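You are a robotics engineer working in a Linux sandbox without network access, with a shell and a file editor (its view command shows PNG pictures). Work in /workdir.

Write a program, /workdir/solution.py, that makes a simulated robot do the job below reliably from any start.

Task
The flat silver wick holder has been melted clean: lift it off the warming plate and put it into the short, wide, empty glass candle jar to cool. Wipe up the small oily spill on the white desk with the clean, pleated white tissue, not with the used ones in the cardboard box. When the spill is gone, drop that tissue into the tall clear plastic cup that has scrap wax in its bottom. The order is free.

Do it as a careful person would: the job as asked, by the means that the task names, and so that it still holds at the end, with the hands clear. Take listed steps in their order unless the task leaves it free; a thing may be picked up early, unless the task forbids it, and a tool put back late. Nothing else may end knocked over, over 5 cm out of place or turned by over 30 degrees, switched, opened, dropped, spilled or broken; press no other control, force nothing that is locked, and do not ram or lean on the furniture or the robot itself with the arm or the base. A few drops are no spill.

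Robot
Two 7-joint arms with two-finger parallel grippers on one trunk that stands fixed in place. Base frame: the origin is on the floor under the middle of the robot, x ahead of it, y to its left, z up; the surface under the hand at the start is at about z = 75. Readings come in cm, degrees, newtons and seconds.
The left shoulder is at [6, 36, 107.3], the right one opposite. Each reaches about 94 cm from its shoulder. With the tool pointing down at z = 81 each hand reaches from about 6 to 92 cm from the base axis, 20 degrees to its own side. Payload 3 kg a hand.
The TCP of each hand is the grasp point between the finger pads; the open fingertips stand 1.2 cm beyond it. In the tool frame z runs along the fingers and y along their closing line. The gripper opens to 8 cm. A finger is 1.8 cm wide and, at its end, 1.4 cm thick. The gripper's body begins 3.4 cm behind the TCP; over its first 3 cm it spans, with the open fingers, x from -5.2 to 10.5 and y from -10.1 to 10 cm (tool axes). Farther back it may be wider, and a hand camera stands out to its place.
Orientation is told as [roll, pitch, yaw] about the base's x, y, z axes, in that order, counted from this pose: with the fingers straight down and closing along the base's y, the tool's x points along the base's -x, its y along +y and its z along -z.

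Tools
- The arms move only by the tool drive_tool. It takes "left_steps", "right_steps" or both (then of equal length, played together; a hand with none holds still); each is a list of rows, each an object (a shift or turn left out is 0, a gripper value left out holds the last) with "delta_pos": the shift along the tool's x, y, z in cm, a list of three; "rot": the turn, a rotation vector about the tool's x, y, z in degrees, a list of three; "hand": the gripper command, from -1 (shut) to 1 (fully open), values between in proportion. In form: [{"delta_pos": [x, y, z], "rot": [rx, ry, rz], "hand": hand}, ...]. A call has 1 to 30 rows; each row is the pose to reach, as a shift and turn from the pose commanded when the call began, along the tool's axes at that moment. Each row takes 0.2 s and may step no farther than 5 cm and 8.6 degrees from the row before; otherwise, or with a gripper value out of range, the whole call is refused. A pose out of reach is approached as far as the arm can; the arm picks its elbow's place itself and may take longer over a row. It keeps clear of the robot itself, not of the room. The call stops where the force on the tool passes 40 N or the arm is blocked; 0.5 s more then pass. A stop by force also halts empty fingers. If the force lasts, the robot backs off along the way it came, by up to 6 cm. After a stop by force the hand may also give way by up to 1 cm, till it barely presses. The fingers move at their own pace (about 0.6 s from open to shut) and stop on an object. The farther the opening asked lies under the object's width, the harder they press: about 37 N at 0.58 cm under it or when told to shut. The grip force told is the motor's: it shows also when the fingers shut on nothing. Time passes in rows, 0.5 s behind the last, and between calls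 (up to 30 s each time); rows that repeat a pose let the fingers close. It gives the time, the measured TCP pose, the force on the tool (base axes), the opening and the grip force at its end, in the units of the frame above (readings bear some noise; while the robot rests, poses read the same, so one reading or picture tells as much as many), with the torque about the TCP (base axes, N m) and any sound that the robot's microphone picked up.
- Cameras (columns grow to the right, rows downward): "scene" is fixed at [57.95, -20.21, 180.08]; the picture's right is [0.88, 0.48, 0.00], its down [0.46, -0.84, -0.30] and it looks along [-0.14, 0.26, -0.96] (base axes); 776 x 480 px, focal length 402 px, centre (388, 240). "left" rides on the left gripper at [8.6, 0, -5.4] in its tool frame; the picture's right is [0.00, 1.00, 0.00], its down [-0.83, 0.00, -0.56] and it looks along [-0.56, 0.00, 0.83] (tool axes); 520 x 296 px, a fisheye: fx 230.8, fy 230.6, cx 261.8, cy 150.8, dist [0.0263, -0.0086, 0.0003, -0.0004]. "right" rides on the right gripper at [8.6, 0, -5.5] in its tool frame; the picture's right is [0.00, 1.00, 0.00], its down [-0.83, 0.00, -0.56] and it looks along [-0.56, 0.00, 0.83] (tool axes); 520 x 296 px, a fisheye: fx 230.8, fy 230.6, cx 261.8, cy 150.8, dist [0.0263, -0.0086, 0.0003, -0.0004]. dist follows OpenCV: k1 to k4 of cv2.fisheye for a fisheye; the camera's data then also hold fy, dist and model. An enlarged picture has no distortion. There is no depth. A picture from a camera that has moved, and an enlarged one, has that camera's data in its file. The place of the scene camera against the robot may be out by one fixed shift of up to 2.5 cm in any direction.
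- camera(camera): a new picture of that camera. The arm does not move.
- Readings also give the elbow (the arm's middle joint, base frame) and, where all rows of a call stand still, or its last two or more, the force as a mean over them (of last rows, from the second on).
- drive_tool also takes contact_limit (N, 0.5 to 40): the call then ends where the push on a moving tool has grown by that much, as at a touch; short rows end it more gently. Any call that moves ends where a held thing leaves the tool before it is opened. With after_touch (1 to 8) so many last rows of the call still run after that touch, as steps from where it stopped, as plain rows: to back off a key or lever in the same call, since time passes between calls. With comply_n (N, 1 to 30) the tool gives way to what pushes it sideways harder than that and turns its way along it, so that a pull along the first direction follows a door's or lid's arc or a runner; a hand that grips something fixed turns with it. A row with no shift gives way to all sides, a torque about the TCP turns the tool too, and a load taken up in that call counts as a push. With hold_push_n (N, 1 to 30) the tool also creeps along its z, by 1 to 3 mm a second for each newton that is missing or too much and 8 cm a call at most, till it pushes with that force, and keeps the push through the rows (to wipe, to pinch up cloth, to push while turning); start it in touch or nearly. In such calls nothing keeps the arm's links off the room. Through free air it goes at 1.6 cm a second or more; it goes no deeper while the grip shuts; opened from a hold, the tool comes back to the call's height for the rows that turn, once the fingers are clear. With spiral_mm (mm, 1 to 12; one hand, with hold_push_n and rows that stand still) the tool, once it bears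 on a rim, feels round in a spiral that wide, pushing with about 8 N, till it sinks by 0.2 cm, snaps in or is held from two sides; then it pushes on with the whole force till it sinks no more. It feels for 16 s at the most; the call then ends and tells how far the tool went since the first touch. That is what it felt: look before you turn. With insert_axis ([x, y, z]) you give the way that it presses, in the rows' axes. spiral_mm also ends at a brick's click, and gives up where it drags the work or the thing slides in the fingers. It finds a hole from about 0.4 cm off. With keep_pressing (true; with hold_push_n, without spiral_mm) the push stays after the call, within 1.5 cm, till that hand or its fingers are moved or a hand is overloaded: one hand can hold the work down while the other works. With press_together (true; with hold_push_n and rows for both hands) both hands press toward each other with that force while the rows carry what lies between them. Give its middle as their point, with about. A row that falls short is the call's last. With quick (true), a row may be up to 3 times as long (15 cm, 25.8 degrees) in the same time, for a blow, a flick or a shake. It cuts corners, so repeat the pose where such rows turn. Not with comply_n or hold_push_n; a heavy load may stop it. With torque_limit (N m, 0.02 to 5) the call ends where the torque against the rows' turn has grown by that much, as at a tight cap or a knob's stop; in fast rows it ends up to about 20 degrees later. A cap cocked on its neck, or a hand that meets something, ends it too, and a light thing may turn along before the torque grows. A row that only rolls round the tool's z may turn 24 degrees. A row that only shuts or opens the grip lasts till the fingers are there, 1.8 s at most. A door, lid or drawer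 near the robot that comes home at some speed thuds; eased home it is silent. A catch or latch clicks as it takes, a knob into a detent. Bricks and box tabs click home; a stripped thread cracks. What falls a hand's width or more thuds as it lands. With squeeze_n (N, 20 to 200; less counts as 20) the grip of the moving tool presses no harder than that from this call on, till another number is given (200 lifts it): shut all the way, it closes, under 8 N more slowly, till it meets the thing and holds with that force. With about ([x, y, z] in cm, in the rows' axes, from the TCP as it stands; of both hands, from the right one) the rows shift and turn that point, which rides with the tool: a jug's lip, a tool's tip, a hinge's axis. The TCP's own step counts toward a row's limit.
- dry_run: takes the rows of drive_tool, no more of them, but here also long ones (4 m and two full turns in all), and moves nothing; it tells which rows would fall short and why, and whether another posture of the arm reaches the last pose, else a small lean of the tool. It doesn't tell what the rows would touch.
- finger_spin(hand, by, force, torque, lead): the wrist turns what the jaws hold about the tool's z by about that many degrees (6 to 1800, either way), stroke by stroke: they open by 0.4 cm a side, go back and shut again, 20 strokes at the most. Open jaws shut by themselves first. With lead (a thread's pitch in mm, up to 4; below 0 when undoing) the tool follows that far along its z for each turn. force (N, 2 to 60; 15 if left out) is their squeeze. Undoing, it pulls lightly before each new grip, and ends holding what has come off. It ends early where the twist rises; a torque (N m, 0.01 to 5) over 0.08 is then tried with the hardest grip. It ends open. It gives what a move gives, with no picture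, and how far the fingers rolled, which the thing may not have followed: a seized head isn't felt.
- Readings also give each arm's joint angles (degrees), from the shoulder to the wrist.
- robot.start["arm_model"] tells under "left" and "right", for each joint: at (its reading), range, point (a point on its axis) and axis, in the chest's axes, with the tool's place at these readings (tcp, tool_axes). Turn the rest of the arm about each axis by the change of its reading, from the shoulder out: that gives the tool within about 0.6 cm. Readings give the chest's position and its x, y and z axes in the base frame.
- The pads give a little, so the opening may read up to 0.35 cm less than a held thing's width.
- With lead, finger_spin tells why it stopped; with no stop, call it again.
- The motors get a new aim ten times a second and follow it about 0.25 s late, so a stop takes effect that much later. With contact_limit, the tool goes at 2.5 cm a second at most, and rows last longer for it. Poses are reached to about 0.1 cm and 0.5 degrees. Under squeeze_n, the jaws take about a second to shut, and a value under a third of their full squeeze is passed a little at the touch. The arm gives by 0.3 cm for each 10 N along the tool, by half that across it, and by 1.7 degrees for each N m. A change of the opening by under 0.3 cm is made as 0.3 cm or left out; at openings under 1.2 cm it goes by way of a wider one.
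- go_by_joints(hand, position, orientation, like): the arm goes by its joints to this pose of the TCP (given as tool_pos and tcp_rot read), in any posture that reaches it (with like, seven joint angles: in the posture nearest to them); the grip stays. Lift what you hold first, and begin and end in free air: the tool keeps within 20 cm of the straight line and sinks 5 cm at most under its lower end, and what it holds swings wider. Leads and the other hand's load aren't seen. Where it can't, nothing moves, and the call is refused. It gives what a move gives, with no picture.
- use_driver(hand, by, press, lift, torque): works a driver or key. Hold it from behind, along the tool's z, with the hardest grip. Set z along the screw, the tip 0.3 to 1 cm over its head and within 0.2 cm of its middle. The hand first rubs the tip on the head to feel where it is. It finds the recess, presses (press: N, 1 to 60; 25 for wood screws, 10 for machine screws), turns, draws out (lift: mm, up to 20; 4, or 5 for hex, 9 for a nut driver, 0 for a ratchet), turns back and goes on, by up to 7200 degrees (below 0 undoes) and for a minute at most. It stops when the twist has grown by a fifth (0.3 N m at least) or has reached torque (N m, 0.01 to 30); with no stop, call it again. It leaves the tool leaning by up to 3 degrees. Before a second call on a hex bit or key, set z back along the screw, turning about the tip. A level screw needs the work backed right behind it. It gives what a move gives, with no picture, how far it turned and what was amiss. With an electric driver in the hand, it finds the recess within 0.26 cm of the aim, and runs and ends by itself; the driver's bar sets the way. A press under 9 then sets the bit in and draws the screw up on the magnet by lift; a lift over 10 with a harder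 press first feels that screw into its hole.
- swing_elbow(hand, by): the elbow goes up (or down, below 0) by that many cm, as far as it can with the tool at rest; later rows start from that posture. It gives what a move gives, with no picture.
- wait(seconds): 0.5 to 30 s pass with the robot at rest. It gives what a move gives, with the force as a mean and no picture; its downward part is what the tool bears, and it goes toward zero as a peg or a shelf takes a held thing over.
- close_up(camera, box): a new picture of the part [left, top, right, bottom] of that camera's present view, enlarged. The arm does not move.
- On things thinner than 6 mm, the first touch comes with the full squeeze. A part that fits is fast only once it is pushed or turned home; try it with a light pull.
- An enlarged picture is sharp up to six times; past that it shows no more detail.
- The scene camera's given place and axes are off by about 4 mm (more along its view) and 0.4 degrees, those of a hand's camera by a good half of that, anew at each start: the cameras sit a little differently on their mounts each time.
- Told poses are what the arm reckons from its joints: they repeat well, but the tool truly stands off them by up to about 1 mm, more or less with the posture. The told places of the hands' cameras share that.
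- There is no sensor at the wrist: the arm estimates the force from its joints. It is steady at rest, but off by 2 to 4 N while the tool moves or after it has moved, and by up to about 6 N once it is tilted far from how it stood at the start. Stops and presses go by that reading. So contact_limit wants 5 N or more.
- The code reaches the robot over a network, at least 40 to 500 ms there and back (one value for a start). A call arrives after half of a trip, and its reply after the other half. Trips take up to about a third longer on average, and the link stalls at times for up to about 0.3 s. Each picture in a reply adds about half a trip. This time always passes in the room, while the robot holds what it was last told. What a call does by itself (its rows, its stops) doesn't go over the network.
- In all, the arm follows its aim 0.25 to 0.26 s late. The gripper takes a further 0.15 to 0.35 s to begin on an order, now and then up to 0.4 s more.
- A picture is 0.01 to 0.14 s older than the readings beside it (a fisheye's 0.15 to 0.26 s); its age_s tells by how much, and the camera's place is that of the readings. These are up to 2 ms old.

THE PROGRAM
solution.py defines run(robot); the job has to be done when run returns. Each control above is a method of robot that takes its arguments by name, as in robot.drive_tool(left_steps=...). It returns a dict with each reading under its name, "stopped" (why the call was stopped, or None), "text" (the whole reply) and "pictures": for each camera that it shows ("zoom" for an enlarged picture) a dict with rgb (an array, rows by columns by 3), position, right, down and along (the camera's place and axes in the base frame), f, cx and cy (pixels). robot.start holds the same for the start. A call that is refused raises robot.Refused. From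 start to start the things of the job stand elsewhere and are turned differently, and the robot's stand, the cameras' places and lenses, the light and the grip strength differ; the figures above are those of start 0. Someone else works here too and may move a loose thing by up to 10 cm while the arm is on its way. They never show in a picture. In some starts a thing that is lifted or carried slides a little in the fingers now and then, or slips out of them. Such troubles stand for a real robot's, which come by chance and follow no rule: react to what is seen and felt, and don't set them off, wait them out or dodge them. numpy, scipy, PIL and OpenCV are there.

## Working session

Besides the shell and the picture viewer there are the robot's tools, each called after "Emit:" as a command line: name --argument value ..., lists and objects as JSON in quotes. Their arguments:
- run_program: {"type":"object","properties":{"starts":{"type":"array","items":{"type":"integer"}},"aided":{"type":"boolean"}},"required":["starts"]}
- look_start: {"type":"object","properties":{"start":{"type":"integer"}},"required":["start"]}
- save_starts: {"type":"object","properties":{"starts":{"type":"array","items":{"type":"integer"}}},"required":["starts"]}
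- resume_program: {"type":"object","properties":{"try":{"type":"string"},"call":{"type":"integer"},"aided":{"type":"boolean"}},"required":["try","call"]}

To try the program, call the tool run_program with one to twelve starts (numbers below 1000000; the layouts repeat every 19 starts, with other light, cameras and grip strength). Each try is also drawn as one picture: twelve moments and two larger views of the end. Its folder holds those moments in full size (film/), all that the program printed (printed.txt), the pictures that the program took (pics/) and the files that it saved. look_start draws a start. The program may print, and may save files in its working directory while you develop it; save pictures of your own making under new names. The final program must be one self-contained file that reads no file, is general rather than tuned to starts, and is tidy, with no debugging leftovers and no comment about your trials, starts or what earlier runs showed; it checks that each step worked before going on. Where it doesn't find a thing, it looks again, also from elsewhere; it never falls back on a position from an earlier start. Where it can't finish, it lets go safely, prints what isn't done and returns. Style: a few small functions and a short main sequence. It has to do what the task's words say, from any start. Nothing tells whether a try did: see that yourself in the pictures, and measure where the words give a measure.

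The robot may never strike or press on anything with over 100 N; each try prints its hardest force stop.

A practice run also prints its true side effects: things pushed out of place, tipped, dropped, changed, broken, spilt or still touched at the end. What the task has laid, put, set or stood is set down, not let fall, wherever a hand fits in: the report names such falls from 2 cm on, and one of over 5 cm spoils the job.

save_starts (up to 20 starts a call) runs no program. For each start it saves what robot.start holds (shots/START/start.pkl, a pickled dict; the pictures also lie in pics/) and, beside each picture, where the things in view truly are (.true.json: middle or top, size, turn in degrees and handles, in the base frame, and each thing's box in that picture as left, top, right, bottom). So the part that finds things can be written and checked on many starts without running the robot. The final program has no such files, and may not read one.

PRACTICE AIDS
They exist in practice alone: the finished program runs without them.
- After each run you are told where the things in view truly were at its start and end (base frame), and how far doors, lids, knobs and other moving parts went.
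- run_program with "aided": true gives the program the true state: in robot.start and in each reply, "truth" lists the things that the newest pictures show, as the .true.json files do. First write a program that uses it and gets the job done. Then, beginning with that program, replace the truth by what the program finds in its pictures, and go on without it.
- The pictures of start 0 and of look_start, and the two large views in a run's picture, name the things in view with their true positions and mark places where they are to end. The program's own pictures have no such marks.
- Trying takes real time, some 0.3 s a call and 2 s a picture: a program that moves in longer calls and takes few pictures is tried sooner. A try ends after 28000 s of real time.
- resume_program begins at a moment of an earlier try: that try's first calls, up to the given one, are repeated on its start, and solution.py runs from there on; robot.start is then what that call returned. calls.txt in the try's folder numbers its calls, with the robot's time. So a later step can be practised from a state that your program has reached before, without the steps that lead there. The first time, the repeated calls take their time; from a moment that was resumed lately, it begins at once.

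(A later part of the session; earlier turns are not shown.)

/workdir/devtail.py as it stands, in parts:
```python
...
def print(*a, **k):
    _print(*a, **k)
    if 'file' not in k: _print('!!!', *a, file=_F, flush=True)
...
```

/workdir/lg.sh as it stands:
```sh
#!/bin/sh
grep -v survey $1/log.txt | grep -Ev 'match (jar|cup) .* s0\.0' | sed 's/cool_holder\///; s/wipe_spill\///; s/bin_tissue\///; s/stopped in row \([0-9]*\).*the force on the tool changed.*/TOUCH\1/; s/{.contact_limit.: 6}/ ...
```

```bash
cd /workdir && for s in 1030 12; do echo == $s; W=170 ./lg.sh runs/021_start$s | head -90; done
```

```text
== 1030
 match plate (64.0,20.6) a99 s0.62 err 0.5
 match box (87.2,3.4) a3 s0.70 err 0.3
 match jar (37.2,28.2) a0 s0.65 err 0.5
 match cup (54.0,-26.2) a0 s0.62 err 0.1
 find_tissue tissue (59.2,-12.0) a37 s0.50 z75.0 err 0.8
 find_spill (42.2,-17.5) a0 s0.15 z75.0 
26 37s achieve/holder_in_jar/seek/look/travel/travel right 9 [45.12, -48.02, 114.94] [0 0 0] w 8.02 0.0 F [0 1 1] 
27 39s achieve/holder_in_jar/seek/look/travel left 8 [41.3, 29.46, 96.55] [ 0 34 15] w 8.02 0.1 F [0 1 3] 
29 picture 8 achieve/holder_in_jar/seek/look
 match jar (36.9,27.9) a0 s0.52 err 0.3
 match jar (37.0,27.8) a0 s0.49 err 0.2
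30 42s achieve/place_holder/pick_holder left 1 [41.3, 29.46, 96.53] [ 0 34 15] w 5.02 0.1 F [-1 0 3] 
32 45s achieve/place_holder/pick_holder/seek/look/travel left 8 [67.97, 21.63, 101.91] [ 0 34 15] w 5.02 0.0 F [0 0 2] 
34 picture 9 achieve/place_holder/pick_holder/seek/look
 match jar (37.0,28.1) a0 s0.20 err 0.4
 match cup (54.2,-25.9) a0 s0.14 err 0.5
 find_holder holder (62.8,23.7) a84 s0.45 z86.2 err 0.1
36 56s achieve/place_holder/pick_holder/close_in/travel left 16 [62.64, 22.11, 95.67] [ 0 38 -96] w 5.02 0.0 F [2 4 0] 
38 picture 10 achieve/place_holder/pick_holder/close_in
 find_holder holder (62.7,23.7) a84 s0.44 z86.2 err 0.1
 match jar (37.0,28.1) a0 s0.53 err 0.4
39 66s achieve/place_holder/pick_holder/close_in left 11 CL [62.57, 22.08, 90.25] [ 0 38 -96] w 5.02 0.2 F [1 2 1] 
41 picture 11 achieve/place_holder/pick_holder/close_in
 find_holder holder (62.7,23.7) a87 s0.41 z86.2 err 0.1
 match jar (37.0,27.9) a0 s0.34 err 0.2
42 74s achieve/place_holder/pick_holder left 4 CL [62.52, 22.04, 88.71] [ 0 38 -96] w 5.02 0.1 F [2 2 1] 
43 77s achieve/place_holder/pick_holder left 15 CL [62.54, 22.06, 87.73] [ 0 38 -96] w 5.02 0.0 F [2 2 1] TOUCH10
44 78s achieve/place_holder/pick_holder left 1 [62.56, 22.07, 87.72] [ 0 38 -96] w 5.02 0.0 F [1 2 1] 
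45 80s achieve/place_holder/pick_holder left 1 {'squeeze_n': 25} [62.54, 22.07, 87.76] [ 0 38 -96] w 1.67 23.1 F [ 1 2 -1] 
 moved waxy wick holder [62.6, 23.6, 86.6] -> [62.6, 23.7, 90.6] -94.0 0
46 82s achieve/place_holder/pick_holder left 4 [62.49, 22.12, 91.71] [ 0 38 -96] w 1.67 23.4 F [3 1 0] 
 moved waxy wick holder [62.6, 23.7, 90.6] -> [36.9, 26.3, 93.2] -87.0 67
48 86s achieve/place_holder/close_in/travel left 17 [36.95, 26.86, 94.77] [ 0 -30 -90] w 1.56 23.8 F [-1 0 0] 
50 picture 12 achieve/place_holder/close_in
 match jar (37.2,27.8) a0 s0.30 err 0.2
 match jar (37.4,27.9) a0 s0.23 err 0.3
 match cup (53.8,-26.2) a0 s0.16 err 0.3
 moved waxy wick holder [36.9, 26.3, 93.2] -> [37.2, 26.2, 87.2] -86.0 67
51 91s achieve/place_holder/close_in left 13 CL [37.28, 26.75, 88.77] [ 0 -30 -90] w 1.56 23.0 F [-1 -1 -1] 
53 picture 13 achieve/place_holder/close_in
 match jar (37.1,27.6) a0 s0.37 err 0.2
 match jar (37.4,27.9) a0 s0.34 err 0.3
 moved waxy wick holder [37.2, 26.2, 87.2] -> [37.2, 27.8, 82.0] -87.0 68
54 96s achieve/place_holder left 11 CL [37.26, 28.44, 83.59] [ 0 -30 -90] w 1.56 23.0 F [-1 -2 2] 
 moved waxy wick holder [37.2, 27.8, 82.0] -> [37.2, 27.8, 81.3] -87.0 67
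55 98s achieve/place_holder left 15 CL [37.23, 28.34, 82.88] [ 0 -30 -90] w 1.56 23.7 F [-1 -1 3] TOUCH7
 moved waxy wick holder [37.2, 27.8, 81.3] -> [37.2, 27.4, 80.3] -89.0 56
57 102s achieve/place_holder left 1 [37.28, 28.31, 83.08] [ 0 -30 -90] w 2.24 0.1 F [-1 -2 8] 
58 104s achieve/place_holder left 8 [37.17, 29.44, 89.87] [ 0 -30 -90] w 2.36 0.1 F [-1 -2 -1] 
60 108s achieve/holder_in_jar/seek/look/travel left 14 [38.06, 23.75, 96.54] [ 0 34 -75] w 2.36 0.1 F [0 2 0] 
62 picture 14 achieve/holder_in_jar/seek/look
 match jar (37.4,28.1) a0 s0.51 err 0.2
 match jar (37.2,28.1) a0 s0.53 err 0.1
 leaning_holder 0.18163022 
63 112s achieve/place_holder/pick_holder left 1 [38.06, 23.72, 96.52] [ 0 34 -75] w 4.98 0.0 F [1 3 0] 
65 114s achieve/place_holder/pick_holder/seek/look/travel left 2 [38.24, 24.35, 90.7] [ 0 34 -75] w 4.98 0.1 F [0 3 1] 
67 picture 15 achieve/place_holder/pick_holder/seek/look
 match jar (37.2,28.1) a0 s0.54 err 0.1
 find_holder holder (27.7,21.4) a87 s0.14 z75.0 err 11.2
69 124s achieve/place_holder/pick_holder/seek/look/travel left 11 [37.51, 28.25, 97.12] [ 0 24 -15] w 4.98 0.0 F [1 1 2] 
71 picture 16 achieve/place_holder/pick_holder/seek/look
 match jar (37.0,28.2) a0 s0.41 err 0.3
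 find_holder holder (27.5,22.5) a84 s0.15 z75.0 err 10.9
73 137s achieve/place_holder/pick_holder/seek/look/travel left 20 [37.03, 28.15, 97.13] [ 0 24 -135] w 4.98 0.1 F [1 1 0] 
75 picture 17 achieve/place_holder/pick_holder/seek/look
 match jar (37.0,28.2) a0 s0.40 err 0.3
 find_holder holder (27.6,19.4) a84 s0.15 z75.0 err 12.5
!!! Looking again: the wick holder is not to be seen
 match plate (64.0,21.0) a99 s0.59 err 0.9
 match box (87.2,3.4) a3 s0.70 err 0.3
 match jar (37.2,28.2) a0 s0.53 err 0.3
 match cup (54.2,-26.2) a0 s0.60 err 0.2
 find_tissue tissue (59.0,-12.0) a37 s0.50 z75.0 err 0.7
 find_spill (42.2,-17.5) a0 s0.14 z75.0 
 find_holder holder (55.2,47.3) a87 s0.27 z75.0 err 26.8
102 196s achieve/holder_in_jar/seek/look/travel/travel right 12 [45.02, -48.1, 114.92] [0 0 0] w 8.02 0.1 F [ 0 -1 1] 
103 199s achieve/holder_in_jar/seek/look/travel left 9 [41.2, 29.14, 96.56] [ 0 34 15] w 4.98 0.2 F [1 2 3] 
105 picture 26 achieve/holder_in_jar/seek/look
 match jar (37.0,28.1) a0 s0.50 err 0.2
 match jar (37.1,28.1) a0 s0.48 err 0.1
 leaning_holder 0.21962833 
107 205s achieve/spill_gone/look/travel/travel left 6 [44.95, 47.94, 114.94] [0 0 0] w 4.98 0.0 F [0 1 2] 
108 208s achieve/spill_gone/look/travel right 10 [49.65, -17.54, 95.83] [ 0 12 0] w 8.02 0.0 F [-1 -1 2] 
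110 picture 27 achieve/spill_gone/look
 match cup (53.5,-25.6) a0 s0.33 err 0.9
 oily_cells 1556 cells at 42.0-17.0j 
111 211s achieve/wipe/pick_tissue right 1 [49.65, -17.54, 95.83] [ 0 12 0] w 6.0 0.1 F [-1 -1 2] 
113 213s achieve/wipe/pick_tissue/seek/look/travel right 6 [66.26, -11.94, 100.0] [ 0 12 0] w 6.0 0.1 F [-3 0 0] 
115 picture 28 achieve/wipe/pick_tissue/seek/look
 match cup (54.2,-26.1) a0 s0.41 err 0.3
== 12
 match plate (68.8,20.6) a99 s0.60 err 0.6
 match box (92.4,3.4) a3 s0.59 err 0.4
 match jar (38.5,-5.0) a0 s0.43 err 0.2
 match cup (89.0,-26.0) a0 s0.55 err 0.4
 find_tissue tissue (64.2,-12.2) a37 s0.52 z75.0 err 0.6
 find_spill (47.3,-17.2) a0 s0.15 z75.0 
26 30s achieve/holder_in_jar/seek/look/travel/travel right 10 [44.97, -48.0, 115.05] [0 0 0] w 8.01 0.1 F [0 0 0] 
27 34s achieve/holder_in_jar/seek/look/travel left 13 [42.54, -6.26, 96.63] [ 0 34 -15] w 8.01 0.1 F [ 2 1 -1] 
29 picture 8 achieve/holder_in_jar/seek/look
 match jar (38.3,-4.8) a0 s0.53 err 0.2
 match jar (38.1,-5.1) a0 s0.53 err 0.2
30 36s achieve/place_holder/pick_holder left 1 [42.54, -6.26, 96.65] [ 0 34 -15] w 5.01 0.1 F [ 1 1 -1] 
31 achieve/place_holder/pick_holder/seek/look/choose dry: left : row 4 (row 4: the arm is stretched; short by 3.1 cm and 0.0 degrees; no clear posture reaches the last
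32 achieve/place_holder/pick_holder/seek/look/choose dry: left : row 4 (row 4: the arm is stretched; short by 0.8 cm and 0.0 degrees; no clear posture reaches the last
33 achieve/place_holder/pick_holder/seek/look/choose dry: left : row 4 (row 4: the arm is stretched; short by 1.2 cm and 0.0 degrees; no clear posture reaches the last
35 40s achieve/place_holder/pick_holder/seek/look/travel left 9 [69.87, 16.68, 101.93] [ 0 34 -75] w 5.01 0.1 F [2 2 0] 
37 picture 9 achieve/place_holder/pick_holder/seek/look
 match jar (38.3,-4.9) a0 s0.30 err 0.1
 find_holder holder (68.5,26.9) a9 s0.39 z86.2 err 0.2
39 49s achieve/place_holder/pick_holder/close_in/travel left 12 [70.13, 27.02, 95.7] [ 0 38 9] w 5.01 0.0 F [ 1 2 -1] 
41 picture 10 achieve/place_holder/pick_holder/close_in
 find_holder holder (68.5,26.8) a9 s0.48 z86.2 err 0.2
 match jar (45.7,4.1) a0 s0.10 err 11.7
42 58s achieve/place_holder/pick_holder/close_in left 11 CL [70.15, 27.12, 90.23] [ 0 38 9] w 5.01 0.0 F [0 3 0] 
44 picture 11 achieve/place_holder/pick_holder/close_in
 find_holder holder (68.6,26.9) a9 s0.45 z86.2 err 0.1
45 65s achieve/place_holder/pick_holder left 4 CL [70.11, 27.07, 88.66] [ 0 38 9] w 5.01 0.0 F [ 1 2 -1] 
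46 68s achieve/place_holder/pick_holder left 15 CL [70.15, 27.08, 87.75] [ 0 38 9] w 5.01 0.0 F [2 3 1] TOUCH10
47 68s achieve/place_holder/pick_holder left 1 [70.15, 27.07, 87.75] [ 0 38 9] w 5.01 0.1 F [2 2 0] 
48 71s achieve/place_holder/pick_holder left 1 {'squeeze_n': 25} [70.16, 27.07, 87.75] [ 0 38 9] w 1.65 22.2 F [3 3 0] 
 moved waxy wick holder [68.7, 26.9, 86.6] -> [68.7, 26.9, 90.6] 8.0 1
49 72s achieve/place_holder/pick_holder left 4 [70.12, 27.11, 91.76] [ 0 38 9] w 1.65 22.8 F [ 2 1 -2] 
 moved waxy wick holder [68.7, 26.9, 90.6] -> [39.6, -4.8, 93.1] 14.0 67
51 77s achieve/place_holder/close_in/travel left 20 [39.05, -4.96, 94.71] [ 0 -30 15] w 1.6 20.9 F [ 2 -1 0] 
53 picture 12 achieve/place_holder/close_in
 match jar (38.7,-5.0) a0 s0.38 err 0.4
 match jar (38.7,-5.1) a0 s0.36 err 0.4
 match cup (82.8,-23.8) a0 s0.19 err 6.2
 moved waxy wick holder [39.6, -4.8, 93.1] -> [40.1, -4.7, 87.2] 13.0 68
54 81s achieve/place_holder/close_in left 12 CL [39.58, -4.81, 88.78] [ 0 -30 15] w 1.6 20.3 F [ 1 0 -2] 
56 picture 13 achieve/place_holder/close_in
 match jar (38.5,-5.0) a0 s0.35 err 0.2
 match jar (38.5,-5.1) a0 s0.31 err 0.2
 match cup (86.6,-33.4) a0 s0.16 err 8.0
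 moved waxy wick holder [40.1, -4.6, 87.2] -> [38.7, -5.0, 82.0] 13.0 68
57 85s achieve/place_holder left 11 CL [38.14, -5.19, 83.64] [ 0 -30 15] w 1.6 20.2 F [ 1 -1 -2] 
 moved waxy wick holder [38.7, -5.0, 82.0] -> [38.6, -5.0, 81.2] 14.0 67
58 87s achieve/place_holder left 15 CL [38.07, -5.18, 82.8] [ 0 -30 15] w 1.6 20.8 F [2 0 0] TOUCH8
 moved waxy wick holder [38.6, -5.0, 81.2] -> [38.6, -5.1, 80.3] 15.0 56
60 90s achieve/place_holder left 1 [38.1, -5.2, 82.98] [ 0 -30 15] w 2.38 0.1 F [3 0 4] 
61 92s achieve/place_holder left 8 [37.07, -5.42, 89.68] [ 0 -30 15] w 2.38 0.0 F [ 2 0 -1] 
63 96s achieve/holder_in_jar/seek/look/travel left 15 [42.03, -4.06, 96.6] [ 0 34 15] w 2.38 0.0 F [2 2 0] 
65 picture 14 achieve/holder_in_jar/seek/look
 match jar (37.9,-5.1) a0 s0.49 err 0.3
 match jar (38.1,-5.2) a0 s0.52 err 0.1
 leaning_holder 0.37097782 
67 103s achieve/spill_gone/look/travel/travel left 16 [45.17, 47.9, 115.0] [0 0 0] w 2.38 0.0 F [1 1 0] 
68 106s achieve/spill_gone/look/travel right 9 [54.61, -17.33, 95.97] [ 0 12 0] w 8.01 0.0 F [ 0 -1 -1] 
70 picture 15 achieve/spill_gone/look
 match jar (38.3,-5.2) a0 s0.15 err 0.1
 match cup (84.8,-24.4) a0 s0.10 err 4.1
 oily_cells 1655 cells at 47.1-17.1j 
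71 109s achieve/wipe/pick_tissue right 1 [54.62, -17.17, 95.88] [ 0 12 0] w 5.99 0.0 F [ 0 -1 0] 
73 111s achieve/wipe/pick_tissue/seek/look/travel right 6 [71.45, -12.34, 99.91] [ 0 12 0] w 5.99 0.1 F [1 1 2] 
75 picture 16 achieve/wipe/pick_tissue/seek/look
 match cup (89.0,-16.6) a0 s0.10 err 9.1
 find_tissue tissue (64.0,-13.2) a36 s0.36 z75.0 err 0.6
77 114s achieve/wipe/pick_tissue/close_in/travel right 8 [64.1, -13.17, 90.22] [ 0 0 40] w 5.99 0.1 F [0 0 0] 
79 picture 17 achieve/wipe/pick_tissue/close_in
 find_tissue tissue (63.5,-13.5) a39 s0.34 z75.0 err 0.9
 match cup (89.2,-25.8) a0 s0.16 err 0.5
80 120s achieve/wipe/pick_tissue/close_in right 17 CL [63.48, -13.5, 82.23] [ 0 0 40] w 5.99 0.1 F [1 0 0] 
82 picture 18 achieve/wipe/pick_tissue/close_in
 find_tissue tissue (62.8,-14.0) a-9 s0.49 z75.0 err 1.7
 match cup (83.6,-24.8) a0 s0.15 err 5.2
83 124s achieve/wipe/pick_tissue right 11 CL [63.46, -13.43, 77.22] [ 0 0 40] w 5.99 0.0 F [ 0 1 -1] 
84 126s achieve/wipe/pick_tissue right 15 CL [63.57, -13.47, 76.4] [ 0 0 40] w 5.99 0.0 F [0 1 0] TOUCH9
 moved tissue [64.0, -12.7, 75.4] -> [64.0, -13.1, 75.7]
85 132s achieve/wipe/pick_tissue right 1 [63.52, -13.47, 76.43] [ 0 0 40] w 0.22 8.6 F [0 0 0] 
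 moved tissue [64.0, -13.1, 75.7] -> [64.0, -13.2, 83.2]
86 134s achieve/wipe/pick_tissue right 8 [63.43, -13.49, 84.38] [ 0 0 40] w 0.22 8.3 F [0 0 0] 
 moved tissue [64.0, -13.2, 83.2] -> [53.9, -13.2, 86.6]
88 140s achieve/wipe/travel right 24 [54.09, -13.75, 87.8] [ 0 0 120] w 0.22 8.3 F [ 0 -1 1] 
 moved tissue [53.9, -13.2, 86.6] -> [53.8, -13.3, 81.0]
89 140s achieve/wipe/travel right 2 [54.0, -13.8, 82.21] [ 0 0 120] w 0.22 8.6 F [0 2 1] 
 moved tissue [53.8, -13.3, 81.0] -> [53.8, -13.3, 76.2]
90 143s achieve/wipe right 11 CL [54.02, -13.83, 77.17] [ 0 0 120] w 0.22 8.6 F [0 1 1] 
 moved tissue [53.8, -13.3, 76.2] -> [53.9, -13.3, 75.7]
91 146s achieve/wipe right 15 CL [54.16, -13.82, 76.41] [ 0 0 120] w 0.22 8.7 F [-1 0 0] TOUCH9
 moved tissue [53.9, -13.4, 75.7] -> [51.1, -16.7, 75.7]
```

```bash
cd /workdir && W=170 ./lg.sh runs/021_start12 | tail -n +91 | cut -c1-150; for s in 11 1019 1008 1003; do echo == $s; W=150 ./lg.sh runs/021_start$s | grep -B6 -A3 '!!!' | grep -v 'match '; done
```

```text
93 153s achieve/wipe right 24 {'hold_push_n': 5} [51.86, -16.85, 76.38] [ 0 0 120] w 0.22 9.0 F [0 1 5] 
 moved tissue [51.1, -16.7, 75.7] -> [49.8, -14.6, 75.6]
94 158s achieve/wipe right 24 {'hold_push_n': 5} [50.23, -14.22, 76.38] [ 0 0 120] w 0.22 8.7 F [ 2 -1 5] 
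 moved tissue [49.8, -14.6, 75.6] -> [48.3, -14.8, 75.5]
95 163s achieve/wipe right 24 {'hold_push_n': 5} [48.58, -14.86, 76.36] [ 0 0 120] w 0.22 8.0 F [2 0 6] 
 moved tissue [48.3, -14.8, 75.5] -> [49.7, -15.1, 75.5]
96 167s achieve/wipe right 17 {'hold_push_n': 5} [50.4, -14.93, 76.38] [ 0 0 120] w 0.22 8.7 F [-1 -1 5] 
 moved tissue [49.7, -15.1, 75.5] -> [49.8, -15.0, 83.0]
97 170s achieve/wipe right 8 [50.33, -14.94, 84.24] [ 0 0 120] w 0.22 7.8 F [0 1 0] 
 moved tissue [49.8, -15.0, 83.0] -> [43.0, -11.0, 94.7]
99 172s achieve/spill_gone/look/travel right 10 [43.41, -10.76, 95.94] [ 0 12 120] w 0.22 8.6 F [ 0 -1 1] 
101 picture 19 achieve/spill_gone/look
 match jar (39.7,-10.4) a0 s0.14 err 5.5
 oily_cells 364 cells at 46.7-17.7j 
 moved tissue [43.1, -11.0, 94.7] -> [52.2, -15.1, 81.0]
103 177s achieve/wipe/travel right 12 [52.77, -15.06, 82.19] [ 0 0 120] w 0.22 8.3 F [0 0 0] 
 moved tissue [52.2, -15.1, 81.0] -> [52.3, -15.2, 76.1]
104 179s achieve/wipe right 10 CL [52.86, -15.12, 77.14] [ 0 0 120] w 0.22 8.3 F [2 0 0] 
 moved tissue [52.3, -15.2, 76.1] -> [52.3, -15.2, 75.5]
105 181s achieve/wipe right 15 CL [52.8, -15.15, 76.39] [ 0 0 120] w 0.22 8.4 F [1 2 0] TOUCH7
 moved tissue [52.3, -15.2, 75.5] -> [45.5, -21.3, 75.5]
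107 188s achieve/wipe right 24 {'hold_push_n': 5} [45.77, -21.41, 76.36] [ 0 0 120] w 0.22 8.0 F [2 1 5] 
 moved tissue [45.5, -21.3, 75.5] -> [47.7, -16.7, 75.5]
108 194s achieve/wipe right 24 {'hold_push_n': 5} [48.24, -16.56, 76.35] [ 0 0 120] w 0.22 8.1 F [-1 -1 5] 
 moved tissue [47.7, -16.7, 75.5] -> [48.7, -16.2, 75.5]
109 194s achieve/wipe right 1 {'hold_push_n': 5} [49.24, -16.04, 76.38] [ 0 0 120] w 0.22 8.6 F [ 0 -2 3] 
 moved tissue [48.7, -16.2, 75.5] -> [48.7, -16.1, 83.0]
110 196s achieve/wipe right 8 [49.24, -16.01, 84.16] [ 0 0 120] w 0.22 8.0 F [1 1 0] 
 moved tissue [48.7, -16.1, 83.0] -> [42.7, -11.6, 94.8]
112 199s achieve/spill_gone/look/travel right 10 [43.11, -11.38, 95.98] [ 0 12 120] w 0.22 7.9 F [1 0 1] 
114 picture 20 achieve/spill_gone/look
 match jar (29.7,-10.6) a0 s0.14 err 10.1
 oily_cells 0 cells 
 moved tissue [42.7, -11.6, 94.8] -> [52.8, -13.6, 94.7]
116 205s achieve/spill_gone/look/travel right 20 [53.03, -13.99, 95.97] [ 0 12 30] w 0.22 8.7 F [1 0 1] 
118 picture 21 achieve/spill_gone/look
 match jar (38.1,-5.0) a0 s0.37 err 0.1
 match cup (78.4,-29.8) a0 s0.14 err 11.1
 oily_cells 0 cells 
119 achieve/tissue_in_cup/seek/look/choose dry: right : row 4 (row 4: the arm is stretched; short by 15.6 cm and 0.0 degrees; no clear posture reaches
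120 achieve/tissue_in_cup/seek/look/choose dry: right : row 4 (row 4: the arm is stretched; short by 16.4 cm and 0.0 degrees; no clear posture reaches
121 achieve/tissue_in_cup/seek/look/choose dry: right : row 4 (row 4: the arm is stretched; short by 12.1 cm and 0.0 degrees; no clear posture reaches
122 achieve/tissue_in_cup/seek/look/choose dry: right : row 5 (row 5: the arm is stretched; short by 14.3 cm and 0.0 degrees; no clear posture reaches
123 achieve/tissue_in_cup/seek/look/choose dry: right : row 5 (row 5: the arm is stretched; short by 6.6 cm and 0.0 degrees; no clear posture reaches 
124 achieve/tissue_in_cup/seek/look/choose dry: right : row 6 (row 6: the arm is stretched; short by 9.7 cm and 0.0 degrees; no clear posture reaches 
125 achieve/tissue_in_cup/seek/look/choose dry: right : row 6 (row 6: the arm is stretched; short by 0.4 cm and 0.0 degrees; no clear posture reaches 
 moved tissue [52.8, -13.7, 94.7] -> [78.8, -21.6, 99.4]
127 212s achieve/tissue_in_cup/seek/look/travel right 24 [79.12, -21.21, 100.69] [ 0 12 136] w 0.22 8.2 F [1 1 2] 
 moved tissue [78.8, -21.6, 99.4] -> [82.5, -22.8, 99.7]
128 213s achieve/tissue_in_cup/seek/look/travel right 3 [82.73, -22.36, 100.95] [ 0 12 150] w 0.22 8.0 F [2 0 1] 
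130 picture 22 achieve/tissue_in_cup/seek/look
 match cup (88.8,-25.6) a0 s0.55 err 0.1
 match cup (88.7,-25.6) a0 s0.55 err 0.1
 cup_contents 0.0 0.0 
131 achieve/drop_tissue/choose dry: right : row 6, 7 (row 6: the arm is stretched; short by 3.8 cm and 0.0 degrees; no clear posture reaches the 
132 achieve/drop_tissue/choose dry: right : row 7, 8 (row 7: the arm is stretched; short by 3.8 cm and 0.0 degrees; no clear posture reaches the 
133 achieve/drop_tissue/choose dry: right : row 6, 7 (row 6: the arm is stretched; short by 3.9 cm and 0.0 degrees; no clear posture reaches the 
134 achieve/drop_tissue/choose dry: right : row 7, 8 (row 7: the arm is stretched; short by 3.9 cm and 0.0 degrees; no clear posture reaches the 
135 achieve/drop_tissue/choose dry: right : row 5, 6 (row 5: the arm is stretched; short by 3.8 cm and 0.0 degrees; no clear posture reaches the 
136 achieve/drop_tissue/choose dry: right : row 7, 8, 9 (row 7: joint 7 at its end (1 is at the shoulder); short by 0.3 cm and 91.0 degrees; no c
137 achieve/drop_tissue/choose dry: right : row 5, 6 (row 5: the arm is stretched; short by 3.9 cm and 0.0 degrees; no clear posture reaches the 
138 achieve/drop_tissue/choose dry: right : row 7, 8, 9 (row 7: joint 7 at its end (1 is at the shoulder); short by 0.2 cm and 76.0 degrees; no c
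139 achieve/drop_tissue/choose dry: right : row 4, 5 (row 4: the arm is stretched; short by 3.9 cm and 0.0 degrees; no clear posture reaches the 
140 achieve/drop_tissue/choose dry: right : row 7, 8, 9, 10 (row 7: joint 7 at its end (1 is at the shoulder); short by 0.2 cm and 86.0 degrees; 
141 achieve/drop_tissue/choose dry: right : row 4, 5 (row 4: the arm is stretched; short by 3.9 cm and 0.0 degrees; no clear posture reaches the 
142 achieve/drop_tissue/choose dry: right : row 3, 4 (row 3: the arm is stretched; short by 3.8 cm and 0.0 degrees; no clear posture reaches the 
143 achieve/drop_tissue/choose dry: right : row 3, 4 (row 3: the arm is stretched; short by 3.9 cm and 0.0 degrees; no clear posture reaches the 
144 achieve/drop_tissue/choose dry: right : row 2, 3 (row 2: the arm is stretched; short by 3.9 cm and 0.0 degrees; no clear posture reaches the 
145 achieve/drop_tissue/choose dry: right : row 2, 3 (row 2: the arm is stretched; short by 3.9 cm and 0.0 degrees; no clear posture reaches the 
146 achieve/drop_tissue/choose dry: right : row 2, 3 (row 2: the arm is stretched; short by 3.9 cm and 0.0 degrees; no clear posture reaches the 
147 achieve/drop_tissue/choose dry: right : row 3, 4 (row 3: the arm is stretched; short by 3.9 cm and 0.0 degrees; no clear posture reaches the 
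 moved tissue [82.5, -22.8, 99.7] -> [87.5, -25.0, 99.1]
149 222s achieve/drop_tissue/close_in/travel right 24 [87.28, -25.57, 100.33] [ 0 -9 20] w 0.22 7.9 F [0 0 0] 
 moved tissue [87.5, -25.0, 99.1] -> [87.9, -25.3, 98.8]
150 223s achieve/drop_tissue/close_in/travel right 2 [87.71, -25.78, 100.06] [ 0 -10 15] w 0.22 9.0 F [ 2 -1 -1] 
152 picture 23 achieve/drop_tissue/close_in
 match cup (88.6,-25.8) a0 s0.39 err 0.1
 match cup (88.7,-25.8) a0 s0.36 err 0.1
 moved tissue [88.0, -25.3, 98.8] -> [88.6, -25.4, 92.0]
153 227s achieve/drop_tissue/close_in right 14 CL [88.36, -25.88, 93.22] [ 0 -10 15] w 0.22 8.4 F [ 1 0 -1] 
155 picture 24 achieve/drop_tissue/close_in
 match cup (88.8,-25.7) a0 s0.32 err 0.1
 match cup (87.9,-25.6) a0 s0.29 err 0.8
 moved tissue [88.6, -25.4, 92.0] -> [88.7, -25.3, 87.0]
156 231s achieve/drop_tissue/close_in right 11 CL [88.41, -25.8, 88.22] [ 0 -10 15] w 0.22 8.4 F [1 0 1] 
158 picture 25 achieve/drop_tissue/close_in
 match cup (87.0,-25.6) a0 s0.15 err 1.7
 match cup (86.7,-25.8) a0 s0.15 err 2.0
!!! Looking again: the cup is no longer where it was
159 achieve/tissue_in_cup/seek/look/choose dry: right : row 3 (row 3: the arm is stretched; short by 16.2 cm and 0.0 degrees; no clear posture reaches
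160 achieve/tissue_in_cup/seek/look/choose dry: right : row 3 (row 3: the arm is stretched; short by 15.4 cm and 0.0 degrees; no clear posture reaches
161 achieve/tissue_in_cup/seek/look/choose dry: right : row 4 (row 4: the arm is stretched; short by 14.1 cm and 0.0 degrees; no clear posture reaches
162 achieve/tissue_in_cup/seek/look/choose dry: right : row 4 (row 4: the arm is stretched; short by 11.9 cm and 0.0 degrees; no clear posture reaches
163 achieve/tissue_in_cup/seek/look/choose dry: right : row 5 (row 5: the arm is stretched; short by 9.5 cm and 0.0 degrees; no clear posture reaches 
164 achieve/tissue_in_cup/seek/look/choose dry: right : row 5 (row 5: the arm is stretched; short by 6.4 cm and 0.0 degrees; no clear posture reaches 
 moved tissue [88.7, -25.3, 87.0] -> [83.7, -19.8, 99.6]
166 238s achieve/tissue_in_cup/seek/look/travel right 24 [84.08, -19.53, 100.93] [ 0 12 120] w 0.22 8.6 F [ 0 -1 1] 
 moved tissue [83.7, -19.8, 99.6] -> [84.5, -19.5, 99.6]
167 240s achieve/tissue_in_cup/seek/look/travel right 1 [84.89, -19.22, 100.87] [ 0 12 120] w 0.22 8.1 F [2 0 1] 
169 picture 26 achieve/tissue_in_cup/seek/look
 match jar (42.5,-14.8) a0 s0.12 err 10.6
 match cup (88.7,-25.4) a0 s0.52 err 0.3
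 match cup (88.8,-25.7) a0 s0.53 err 0.1
 cup_contents 0.0 0.0 
170 achieve/drop_tissue/choose dry: right : row 6, 7 (row 6: the arm is stretched; short by 4.1 cm and 0.0 degrees; no clear posture reaches the 
171 achieve/drop_tissue/choose dry: right : row 7, 8 (row 7: the arm is stretched; short by 4.1 cm and 0.0 degrees; no clear posture reaches the 
172 achieve/drop_tissue/choose dry: right : row 6, 7 (row 6: the arm is stretched; short by 4.1 cm and 0.0 degrees; no clear posture reaches the 
173 achieve/drop_tissue/choose dry: right : row 7, 8 (row 7: the arm is stretched; short by 4.1 cm and 0.0 degrees; no clear posture reaches the 
174 achieve/drop_tissue/choose dry: right : row 5, 6 (row 5: the arm is stretched; short by 4.1 cm and 0.0 degrees; no clear posture reaches the 
175 achieve/drop_tissue/choose dry: right : row 8, 9 (row 8: the arm is stretched; short by 4.1 cm and 0.0 degrees; no clear posture reaches the 
176 achieve/drop_tissue/choose dry: right : row 5, 6 (row 5: the arm is stretched; short by 4.1 cm and 0.0 degrees; no clear posture reaches the 
177 achieve/drop_tissue/choose dry: right : row 8, 9 (row 8: the arm is stretched; short by 4.1 cm and 0.0 degrees; no clear posture reaches the 
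178 achieve/drop_tissue/choose dry: right : row 4, 5 (row 4: the arm is stretched; short by 4.1 cm and 0.0 degrees; no clear posture reaches the 
179 achieve/drop_tissue/choose dry: right : row 8, 9, 10 (row 8: the arm is stretched; short by 1.1 cm and 306.0 degrees; no clear posture reache
180 achieve/drop_tissue/choose dry: right : row 4, 5 (row 4: the arm is stretched; short by 4.1 cm and 0.0 degrees; no clear posture reaches the 
181 achieve/drop_tissue/choose dry: right : row 3, 4 (row 3: the arm is stretched; short by 4.1 cm and 0.0 degrees; no clear posture reaches the 
182 achieve/drop_tissue/choose dry: right : row 3, 4 (row 3: the arm is stretched; short by 4.1 cm and 0.0 degrees; no clear posture reaches the 
183 achieve/drop_tissue/choose dry: right : row 3, 4 (row 3: the arm is stretched; short by 4.1 cm and 0.0 degrees; no clear posture reaches the 
184 achieve/drop_tissue/choose dry: right : row 4, 5 (row 4: the arm is stretched; short by 4.1 cm and 0.0 degrees; no clear posture reaches the 
185 achieve/drop_tissue/choose dry: right : row 4, 5 (row 4: the arm is stretched; short by 4.1 cm and 0.0 degrees; no clear posture reaches the 
186 achieve/drop_tissue/choose dry: right : row 5, 6 (row 5: the arm is stretched; short by 4.1 cm and 0.0 degrees; no clear posture reaches the 
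 moved tissue [84.5, -19.5, 99.6] -> [88.3, -25.4, 99.0]
188 247s achieve/drop_tissue/close_in/travel right 22 [87.98, -25.86, 100.24] [ 0 -10 15] w 0.22 8.5 F [1 1 0] 
190 picture 27 achieve/drop_tissue/close_in
 match cup (88.6,-25.7) a0 s0.45 err 0.1
 match cup (88.6,-25.9) a0 s0.42 err 0.2
 moved tissue [88.3, -25.4, 99.0] -> [88.7, -25.2, 92.0]
191 252s achieve/drop_tissue/close_in right 15 CL [88.39, -25.71, 93.19] [ 0 -10 15] w 0.22 8.5 F [ 0 1 -1] 
193 picture 28 achieve/drop_tissue/close_in
 match cup (88.7,-25.7) a0 s0.30 err 0.0
 match cup (88.4,-25.9) a0 s0.29 err 0.4
 moved tissue [88.7, -25.2, 91.9] -> [88.7, -25.3, 87.0]
194 256s achieve/drop_tissue/close_in right 10 CL [88.4, -25.77, 88.17] [ 0 -10 15] w 0.22 8.7 F [0 0 1] 
196 picture 29 achieve/drop_tissue/close_in
 match cup (86.9,-25.6) a0 s0.15 err 1.8
 match cup (86.8,-25.9) a0 s0.17 err 1.9
!!! Looking again: the cup is no longer where it was
197 achieve/tissue_in_cup/seek/look/choose dry: right : row 3 (row 3: the arm is stretched; short by 15.4 cm and 0.0 degrees; no clear posture reaches
198 achieve/tissue_in_cup/seek/look/choose dry: right : row 3 (row 3: the arm is stretched; short by 16.2 cm and 0.0 degrees; no clear posture reaches
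199 achieve/tissue_in_cup/seek/look/choose dry: right : row 4 (row 4: the arm is stretched; short by 11.9 cm and 0.0 degrees; no clear posture reaches
200 achieve/tissue_in_cup/seek/look/choose dry: right : row 4 (row 4: the arm is stretched; short by 14.0 cm and 0.0 degrees; no clear posture reaches
201 achieve/tissue_in_cup/seek/look/choose dry: right : row 5 (row 5: the arm is stretched; short by 6.5 cm and 0.0 degrees; no clear posture reaches 
202 achieve/tissue_in_cup/seek/look/choose dry: right : row 5 (row 5: the arm is stretched; short by 9.4 cm and 0.0 degrees; no clear posture reaches 
 moved tissue [88.7, -25.3, 87.0] -> [83.8, -19.8, 99.6]
204 263s achieve/tissue_in_cup/seek/look/travel right 24 [84.2, -19.51, 100.95] [ 0 12 120] w 0.22 8.4 F [0 0 0] 
 moved tissue [83.8, -19.8, 99.6] -> [84.7, -19.8, 99.6]
205 264s achieve/tissue_in_cup/seek/look/travel right 1 [85.07, -19.53, 100.95] [ 0 12 120] w 0.22 7.7 F [ 0 -1 0] 
207 picture 30 achieve/tissue_in_cup/seek/look
 match jar (40.7,-16.6) a0 s0.10 err 11.8
 match cup (89.0,-25.7) a0 s0.52 err 0.3
 match cup (88.8,-25.7) a0 s0.54 err 0.1
 cup_contents 0.0 0.0 
208 achieve/drop_tissue/choose dry: right : row 6, 7 (row 6: the arm is stretched; short by 4.2 cm and 0.0 degrees; no clear posture reaches the 
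209 achieve/drop_tissue/choose dry: right : row 7, 8 (row 7: the arm is stretched; short by 4.2 cm and 0.0 degrees; no clear posture reaches the 
210 achieve/drop_tissue/choose dry: right : row 6, 7 (row 6: the arm is stretched; short by 4.2 cm and 0.0 degrees; no clear posture reaches the 
211 achieve/drop_tissue/choose dry: right : row 7, 8 (row 7: the arm is stretched; short by 4.2 cm and 0.0 degrees; no clear posture reaches the 
212 achieve/drop_tissue/choose dry: right : row 5, 6 (row 5: the arm is stretched; short by 4.2 cm and 0.0 degrees; no clear posture reaches the 
213 achieve/drop_tissue/choose dry: right : row 8, 9 (row 8: the arm is stretched; short by 4.2 cm and 0.0 degrees; no clear posture reaches the 
214 achieve/drop_tissue/choose dry: right : row 5, 6 (row 5: the arm is stretched; short by 4.2 cm and 0.0 degrees; no clear posture reaches the 
215 achieve/drop_tissue/choose dry: right : row 8, 9 (row 8: the arm is stretched; short by 4.2 cm and 0.0 degrees; no clear posture reaches the 
216 achieve/drop_tissue/choose dry: right : row 4, 5 (row 4: the arm is stretched; short by 4.2 cm and 0.0 degrees; no clear posture reaches the 
217 achieve/drop_tissue/choose dry: right : row 9, 10 (row 9: the arm is stretched; short by 4.2 cm and 0.0 degrees; no clear posture reaches the
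218 achieve/drop_tissue/choose dry: right : row 4, 5 (row 4: the arm is stretched; short by 4.2 cm and 0.0 degrees; no clear posture reaches the 
219 achieve/drop_tissue/choose dry: right : row 3, 4 (row 3: the arm is stretched; short by 4.2 cm and 0.0 degrees; no clear posture reaches the 
220 achieve/drop_tissue/choose dry: right : row 3, 4 (row 3: the arm is stretched; short by 4.2 cm and 0.0 degrees; no clear posture reaches the 
221 achieve/drop_tissue/choose dry: right : row 3, 4 (row 3: the arm is stretched; short by 4.2 cm and 0.0 degrees; no clear posture reaches the 
222 achieve/drop_tissue/choose dry: right : row 4, 5 (row 4: the arm is stretched; short by 4.2 cm and 0.0 degrees; no clear posture reaches the 
223 achieve/drop_tissue/choose dry: right : row 4, 5 (row 4: the arm is stretched; short by 4.2 cm and 0.0 degrees; no clear posture reaches the 
224 achieve/drop_tissue/choose dry: right : row 5, 6 (row 5: the arm is stretched; short by 4.2 cm and 0.0 degrees; no clear posture reaches the 
 moved tissue [84.7, -19.8, 99.5] -> [88.2, -25.3, 99.0]
226 272s achieve/drop_tissue/close_in/travel right 21 [87.86, -25.78, 100.27] [ 0 -10 15] w 0.22 8.7 F [0 1 1] 
228 picture 31 achieve/drop_tissue/close_in
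 match cup (88.6,-25.8) a0 s0.44 err 0.1
 match cup (88.6,-25.9) a0 s0.40 err 0.2
 moved tissue [88.1, -25.3, 99.0] -> [88.7, -25.4, 91.8]
229 277s achieve/drop_tissue/close_in right 15 CL [88.48, -25.87, 93.09] [ 0 -10 15] w 0.22 8.5 F [-1 0 0] 
231 picture 32 achieve/drop_tissue/close_in
 match cup (88.7,-25.7) a0 s0.30 err 0.0
 match cup (88.0,-25.7) a0 s0.31 err 0.7
 moved tissue [88.8, -25.4, 91.9] -> [88.7, -25.3, 86.9]
232 280s achieve/drop_tissue/close_in right 10 CL [88.38, -25.83, 88.14] [ 0 -10 15] w 0.22 8.3 F [2 0 0] 
234 picture 33 achieve/drop_tissue/close_in
 match cup (88.8,-25.7) a0 s0.15 err 0.1
 match cup (86.8,-25.7) a0 s0.15 err 1.9
 moved tissue [88.7, -25.3, 87.0] -> [88.7, -25.4, 88.1]
235 283s achieve/drop_tissue right 3 [88.39, -25.85, 89.33] [ 0 -10 15] w 0.22 8.9 F [ 0 -1 0] 
 moved tissue [88.7, -25.4, 88.1] -> [88.5, -25.4, 78.0]
236 284s achieve/drop_tissue right 1 [88.39, -25.85, 89.32] [ 0 -10 15] w 1.82 0.0 F [ 0 -1 0] 
237 285s achieve/drop_tissue right 2 [88.39, -25.88, 90.16] [ 0 -10 15] w 1.82 0.0 F [ 1 0 -1] 
238 286s achieve/drop_tissue right 1 [88.4, -25.88, 90.17] [ 0 -10 15] w 3.64 0.0 F [ 0 -1 -1] 
239 288s achieve/drop_tissue right 5 [88.37, -25.87, 92.21] [ 0 -10 15] w 3.64 0.1 F [1 0 1] 
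240 289s achieve/drop_tissue right 1 [88.37, -25.87, 92.2] [ 0 -10 15] w 7.03 0.1 F [1 0 1] 
241 291s achieve/drop_tissue right 9 [87.78, -25.99, 100.13] [ 0 -10 15] w 7.03 0.0 F [ 0 1 -1] 
242 293s achieve/drop_tissue right 1 [87.81, -25.95, 100.17] [ 0 -10 15] w 0.0 29.4 F [1 1 0] 
243 achieve/tissue_in_cup/seek/look/choose dry: right : row 2 (row 2: the arm is stretched; short by 16.1 cm and 0.0 degrees; no clear posture reaches
244 achieve/tissue_in_cup/seek/look/choose dry: right : row 2 (row 2: the arm is stretched; short by 15.3 cm and 0.0 degrees; no clear posture reaches
245 achieve/tissue_in_cup/seek/look/choose dry: right : row 3 (row 3: the arm is stretched; short by 14.0 cm and 0.0 degrees; no clear posture reaches
246 achieve/tissue_in_cup/seek/look/choose dry: right : row 3 (row 3: the arm is stretched; short by 11.8 cm and 0.0 degrees; no clear posture reaches
247 achieve/tissue_in_cup/seek/look/choose dry: right : row 4 (row 4: the arm is stretched; short by 9.4 cm and 0.0 degrees; no clear posture reaches 
248 achieve/tissue_in_cup/seek/look/choose dry: right : row 4 (row 4: the arm is stretched; short by 6.2 cm and 0.0 degrees; no clear posture reaches 
250 297s achieve/tissue_in_cup/seek/look/travel right 17 [85.04, -19.42, 100.9] [ 0 12 120] w 0.0 29.1 F [0 0 0] 
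252 picture 34 achieve/tissue_in_cup/seek/look
 match jar (40.9,-16.8) a0 s0.12 err 12.0
 match cup (88.6,-25.7) a0 s0.53 err 0.1
 match cup (88.6,-25.7) a0 s0.54 err 0.1
 cup_contents 0.72 0.0 
253 300s achieve/withdraw/travel left 1 [44.9, 48.08, 114.99] [0 0 0] w 2.38 0.0 F [ 2 0 -1] 
254 305s achieve/withdraw/travel right 21 [45.22, -48.07, 115.07] [0 0 0] w 0.0 29.7 F [ 1 -1 -1] 
== 11
 moved waxy wick holder [71.0, 15.7, 86.6] -> [68.6, 22.1, 86.6] -57.0 0
41 57s achieve/place_holder/pick_holder/close_in left 11 CL [71.79, 14.85, 90.18] [ 0 24 -57] w 5.0 0.1 F [1 1 0] 
43 picture 11 achieve/place_holder/pick_holder/close_in
 find_holder holder (68.6,22.4) a123 s0.45 z86.2 err 0.3
!!! Looking again: the wick holder is no longer where it was
45 66s achieve/holder_in_jar/seek/look/travel left 12 [39.08, -2.98, 96.54] [ 0 34 -45] w 5.0 0.0 F [3 2 0] 
47 picture 12 achieve/holder_in_jar/seek/look
--
62 94s achieve/place_holder/pick_holder left 4 CL [69.53, 20.95, 88.73] [ 0 38 -57] w 5.0 0.1 F [3 0 0] 
63 96s achieve/place_holder/pick_holder left 15 CL [69.58, 20.91, 87.72] [ 0 38 -57] w 5.0 0.0 F [2 1 2] TOUCH9
64 97s achieve/place_holder/pick_holder left 1 [69.58, 20.91, 87.73] [ 0 38 -57] w 5.0 0.1 F [3 2 1] 
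65 99s achieve/place_holder/pick_holder left 1 {'squeeze_n': 25} [69.57, 20.91, 87.74] [ 0 38 -57] w 1.65 24.2 F [3 2 1] 
 moved waxy wick holder [68.7, 22.2, 86.6] -> [69.2, 21.7, 86.6] -54.0 0
66 101s achieve/place_holder/pick_holder left 4 [69.67, 20.92, 91.75] [ 0 38 -57] w 0.0 5.7 F [2 0 1] stopped in row 4 (left hand): the held thing lef
!!! Looking again: the holder is not in the fingers
69 105s achieve/holder_in_jar/seek/look/travel left 11 [39.0, -2.81, 96.52] [ 0 34 -45] w 0.0 6.0 F [2 0 1] 
71 picture 16 achieve/holder_in_jar/seek/look
== 1019
 find_holder holder (68.8,27.0) a9 s0.47 z86.2 err 0.1
45 82s achieve/place_holder/pick_holder left 3 CL [70.36, 27.22, 88.69] [ 0 38 9] w 5.01 0.0 F [-2 0 0] 
46 85s achieve/place_holder/pick_holder left 15 CL [70.4, 27.23, 87.72] [ 0 38 9] w 5.01 0.1 F [-1 0 0] TOUCH10
47 86s achieve/place_holder/pick_holder left 1 [70.4, 27.22, 87.72] [ 0 38 9] w 5.01 0.0 F [-1 0 0] 
48 89s achieve/place_holder/pick_holder left 1 {'squeeze_n': 25} [70.41, 27.23, 87.73] [ 0 38 9] w 1.7 22.2 F [-1 1 0] 
49 91s achieve/place_holder/pick_holder left 4 [70.38, 27.2, 91.31] [ 0 38 9] w 0.55 0.2 F [-1 0 -1] stopped in row 4 (left hand): the held thing left
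!!! Looking again: the holder is not in the fingers
52 97s achieve/holder_in_jar/seek/look/travel left 14 [42.59, -3.86, 96.52] [ 0 34 15] w 0.0 12.6 F [-1 1 1] 
54 picture 12 achieve/holder_in_jar/seek/look
== 1008
42 84s achieve/place_holder/pick_holder left 4 CL [66.01, 18.39, 88.67] [ 0 38 -90] w 5.0 0.0 F [-3 2 1] 
43 87s achieve/place_holder/pick_holder left 15 CL [66.0, 18.34, 87.67] [ 0 38 -90] w 5.0 0.1 F [-1 2 2] TOUCH10
44 89s achieve/place_holder/pick_holder left 1 [66.0, 18.36, 87.68] [ 0 38 -90] w 5.0 0.0 F [-1 2 1] 
45 91s achieve/place_holder/pick_holder left 1 {'squeeze_n': 25} [66.0, 18.36, 87.67] [ 0 38 -90] w 1.63 22.7 F [-1 2 1] 
46 92s achieve/place_holder/pick_holder left 4 [66.02, 18.38, 91.34] [ 0 38 -90] w 0.13 0.0 F [-2 2 1] stopped in row 4 (left hand): the held thing le
!!! Looking again: the holder is not in the fingers
49 98s achieve/holder_in_jar/seek/look/travel left 10 [29.85, 20.12, 96.52] [ 0 34 -105] w 0.0 23.2 F [-1 2 1] 
51 picture 12 achieve/holder_in_jar/seek/look
--
 moved waxy wick holder [66.0, 19.4, 86.6] -> [64.7, 22.1, 86.6] 89.0 0
61 127s achieve/place_holder/pick_holder/close_in left 12 CL [66.04, 18.07, 90.14] [ 0 38 -90] w 4.96 0.0 F [-1 1 2] 
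63 picture 15 achieve/place_holder/pick_holder/close_in
 find_holder holder (64.7,22.4) a90 s0.36 z86.2 err 0.3
!!! Looking again: the wick holder is no longer where it was
65 138s achieve/holder_in_jar/seek/look/travel left 10 [32.27, 20.21, 96.68] [ 0 34 -75] w 4.96 0.0 F [-1 1 2] 
67 picture 16 achieve/holder_in_jar/seek/look
== 1003
44 80s achieve/place_holder/pick_holder left 1 [61.92, 16.33, 87.69] [ 0 38 -108] w 5.0 0.2 F [2 0 1] 
45 81s achieve/place_holder/pick_holder left 1 {'squeeze_n': 25} [61.92, 16.33, 87.69] [ 0 38 -108] w 1.68 19.4 F [2 0 0] 
 moved waxy wick holder [62.4, 17.9, 86.6] -> [62.4, 17.9, 90.7] 71.0 0
46 83s achieve/place_holder/pick_holder left 4 [61.91, 16.36, 91.76] [ 0 38 -108] w 1.68 19.6 F [ 2 0 -3] 
 moved waxy wick holder [62.4, 17.9, 90.7] -> [62.0, 16.3, 86.6] 72.0 0
48 84s achieve/place_holder/close_in/travel left 20 [61.66, 16.42, 98.89] [ 0 37 -107] w 0.0 15.8 F [ 2 0 -2] stopped in row 4 (left hand): the held t
!!! Looking again: the holder is not in the fingers
51 88s achieve/holder_in_jar/seek/look/travel left 6 [40.48, 20.64, 96.46] [ 1 34 -105] w 0.0 16.2 F [ 2 -1 -1] 
53 picture 12 achieve/holder_in_jar/seek/look
--
 moved waxy wick holder [62.0, 16.3, 86.6] -> [64.6, 21.7, 86.6] 72.0 0
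63 112s achieve/place_holder/pick_holder/close_in left 12 CL [61.63, 14.74, 90.18] [ 0 38 -108] w 5.03 0.0 F [ 2 -1 -1] 
65 picture 15 achieve/place_holder/pick_holder/close_in
 find_holder holder (64.8,21.8) a72 s0.45 z86.2 err 0.2
!!! Looking again: the wick holder is no longer where it was
67 121s achieve/holder_in_jar/seek/look/travel left 8 [40.74, 20.39, 96.41] [ 0 34 -105] w 5.03 0.0 F [ 2 0 -2] 
69 picture 16 achieve/holder_in_jar/seek/look
```

```bash
cd /workdir && cat > t16.py <<'EOF'
import pickle,glob,numpy as np
out=[]
for f in sorted(glob.glob('runs/*/log.pkl')):
    try: L=pickle.load(open(f,'rb'))
    except Exception as e: print(f,e); continue
    for k,e in enumerate(L):
        if 'holder_in_jar' in e['chain'] and 'truth' in e:
            T=e['truth']; j=T.get('empty candle jar'); h=T.get('waxy wick holder')
            if not j or not h: continue
            inj=np.hypot(*np.subtract(j['centre'],h['centre'])[:2])<3 and h['centre'][2]<83
            out.append(dict(f=f,k=k,pic=e['pic'],width=e['width'],jar=complex(*j['centre'][:2]),inj=inj,h=h,rot=e['rot']))
print(len(out),sum(o['inj'] for o in out))
pickle.dump(out,open('jarpics.pkl','wb'))
EOF
python3 t16.py; cat mont.py; nproc; du -sh runs; df -h . | tail -1
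```

```text
import sys,cv2,numpy as np
def mont(files,out,cols=2,w=776,h=480,label=True):
    ims=[]
    for f in files:
        im=cv2.imread(f) if isinstance(f,str) else f
        s=min(w/im.shape[1],h/im.shape[0]); im=cv2.resize(im,None,fx=s,fy=s,interpolation=cv2.INTER_AREA if s<1 else cv2.INTER_CUBIC)
        c=np.zeros((h,w,3),np.uint8); c[:im.shape[0],:im.shape[1]]=im[:h,:w] if im.ndim==3 else im[:h,:w,None]
        if isinstance(f,str) and label: cv2.putText(c,'/'.join(f.split('/')[-3:]).replace('/pics','').replace('.png',''),(4,14),0,.45,(0,0,255),1)
        ims.append(c)
    while len(ims)%cols: ims.append(np.zeros_like(ims[0]))
    cv2.imwrite(out,np.vstack([np.hstack(ims[i:i+cols]) for i in range(0,len(ims),cols)]))
if __name__=='__main__':
    cols=int(sys.argv[1]); w=int(sys.argv[2])
    mont(sys.argv[3:],'viz/m.png',cols,w,int(w*480/776))
2
1.5G	runs
/dev/vda        252G  3.0G   79G   4% /Traceback (most recent call last):
  File "/workdir/t16.py", line 7, in <module>
    if 'holder_in_jar' in e['chain'] and 'truth' in e:
                          ~^^^^^^^^^
TypeError: tuple indices must be integers or slices, not str
```

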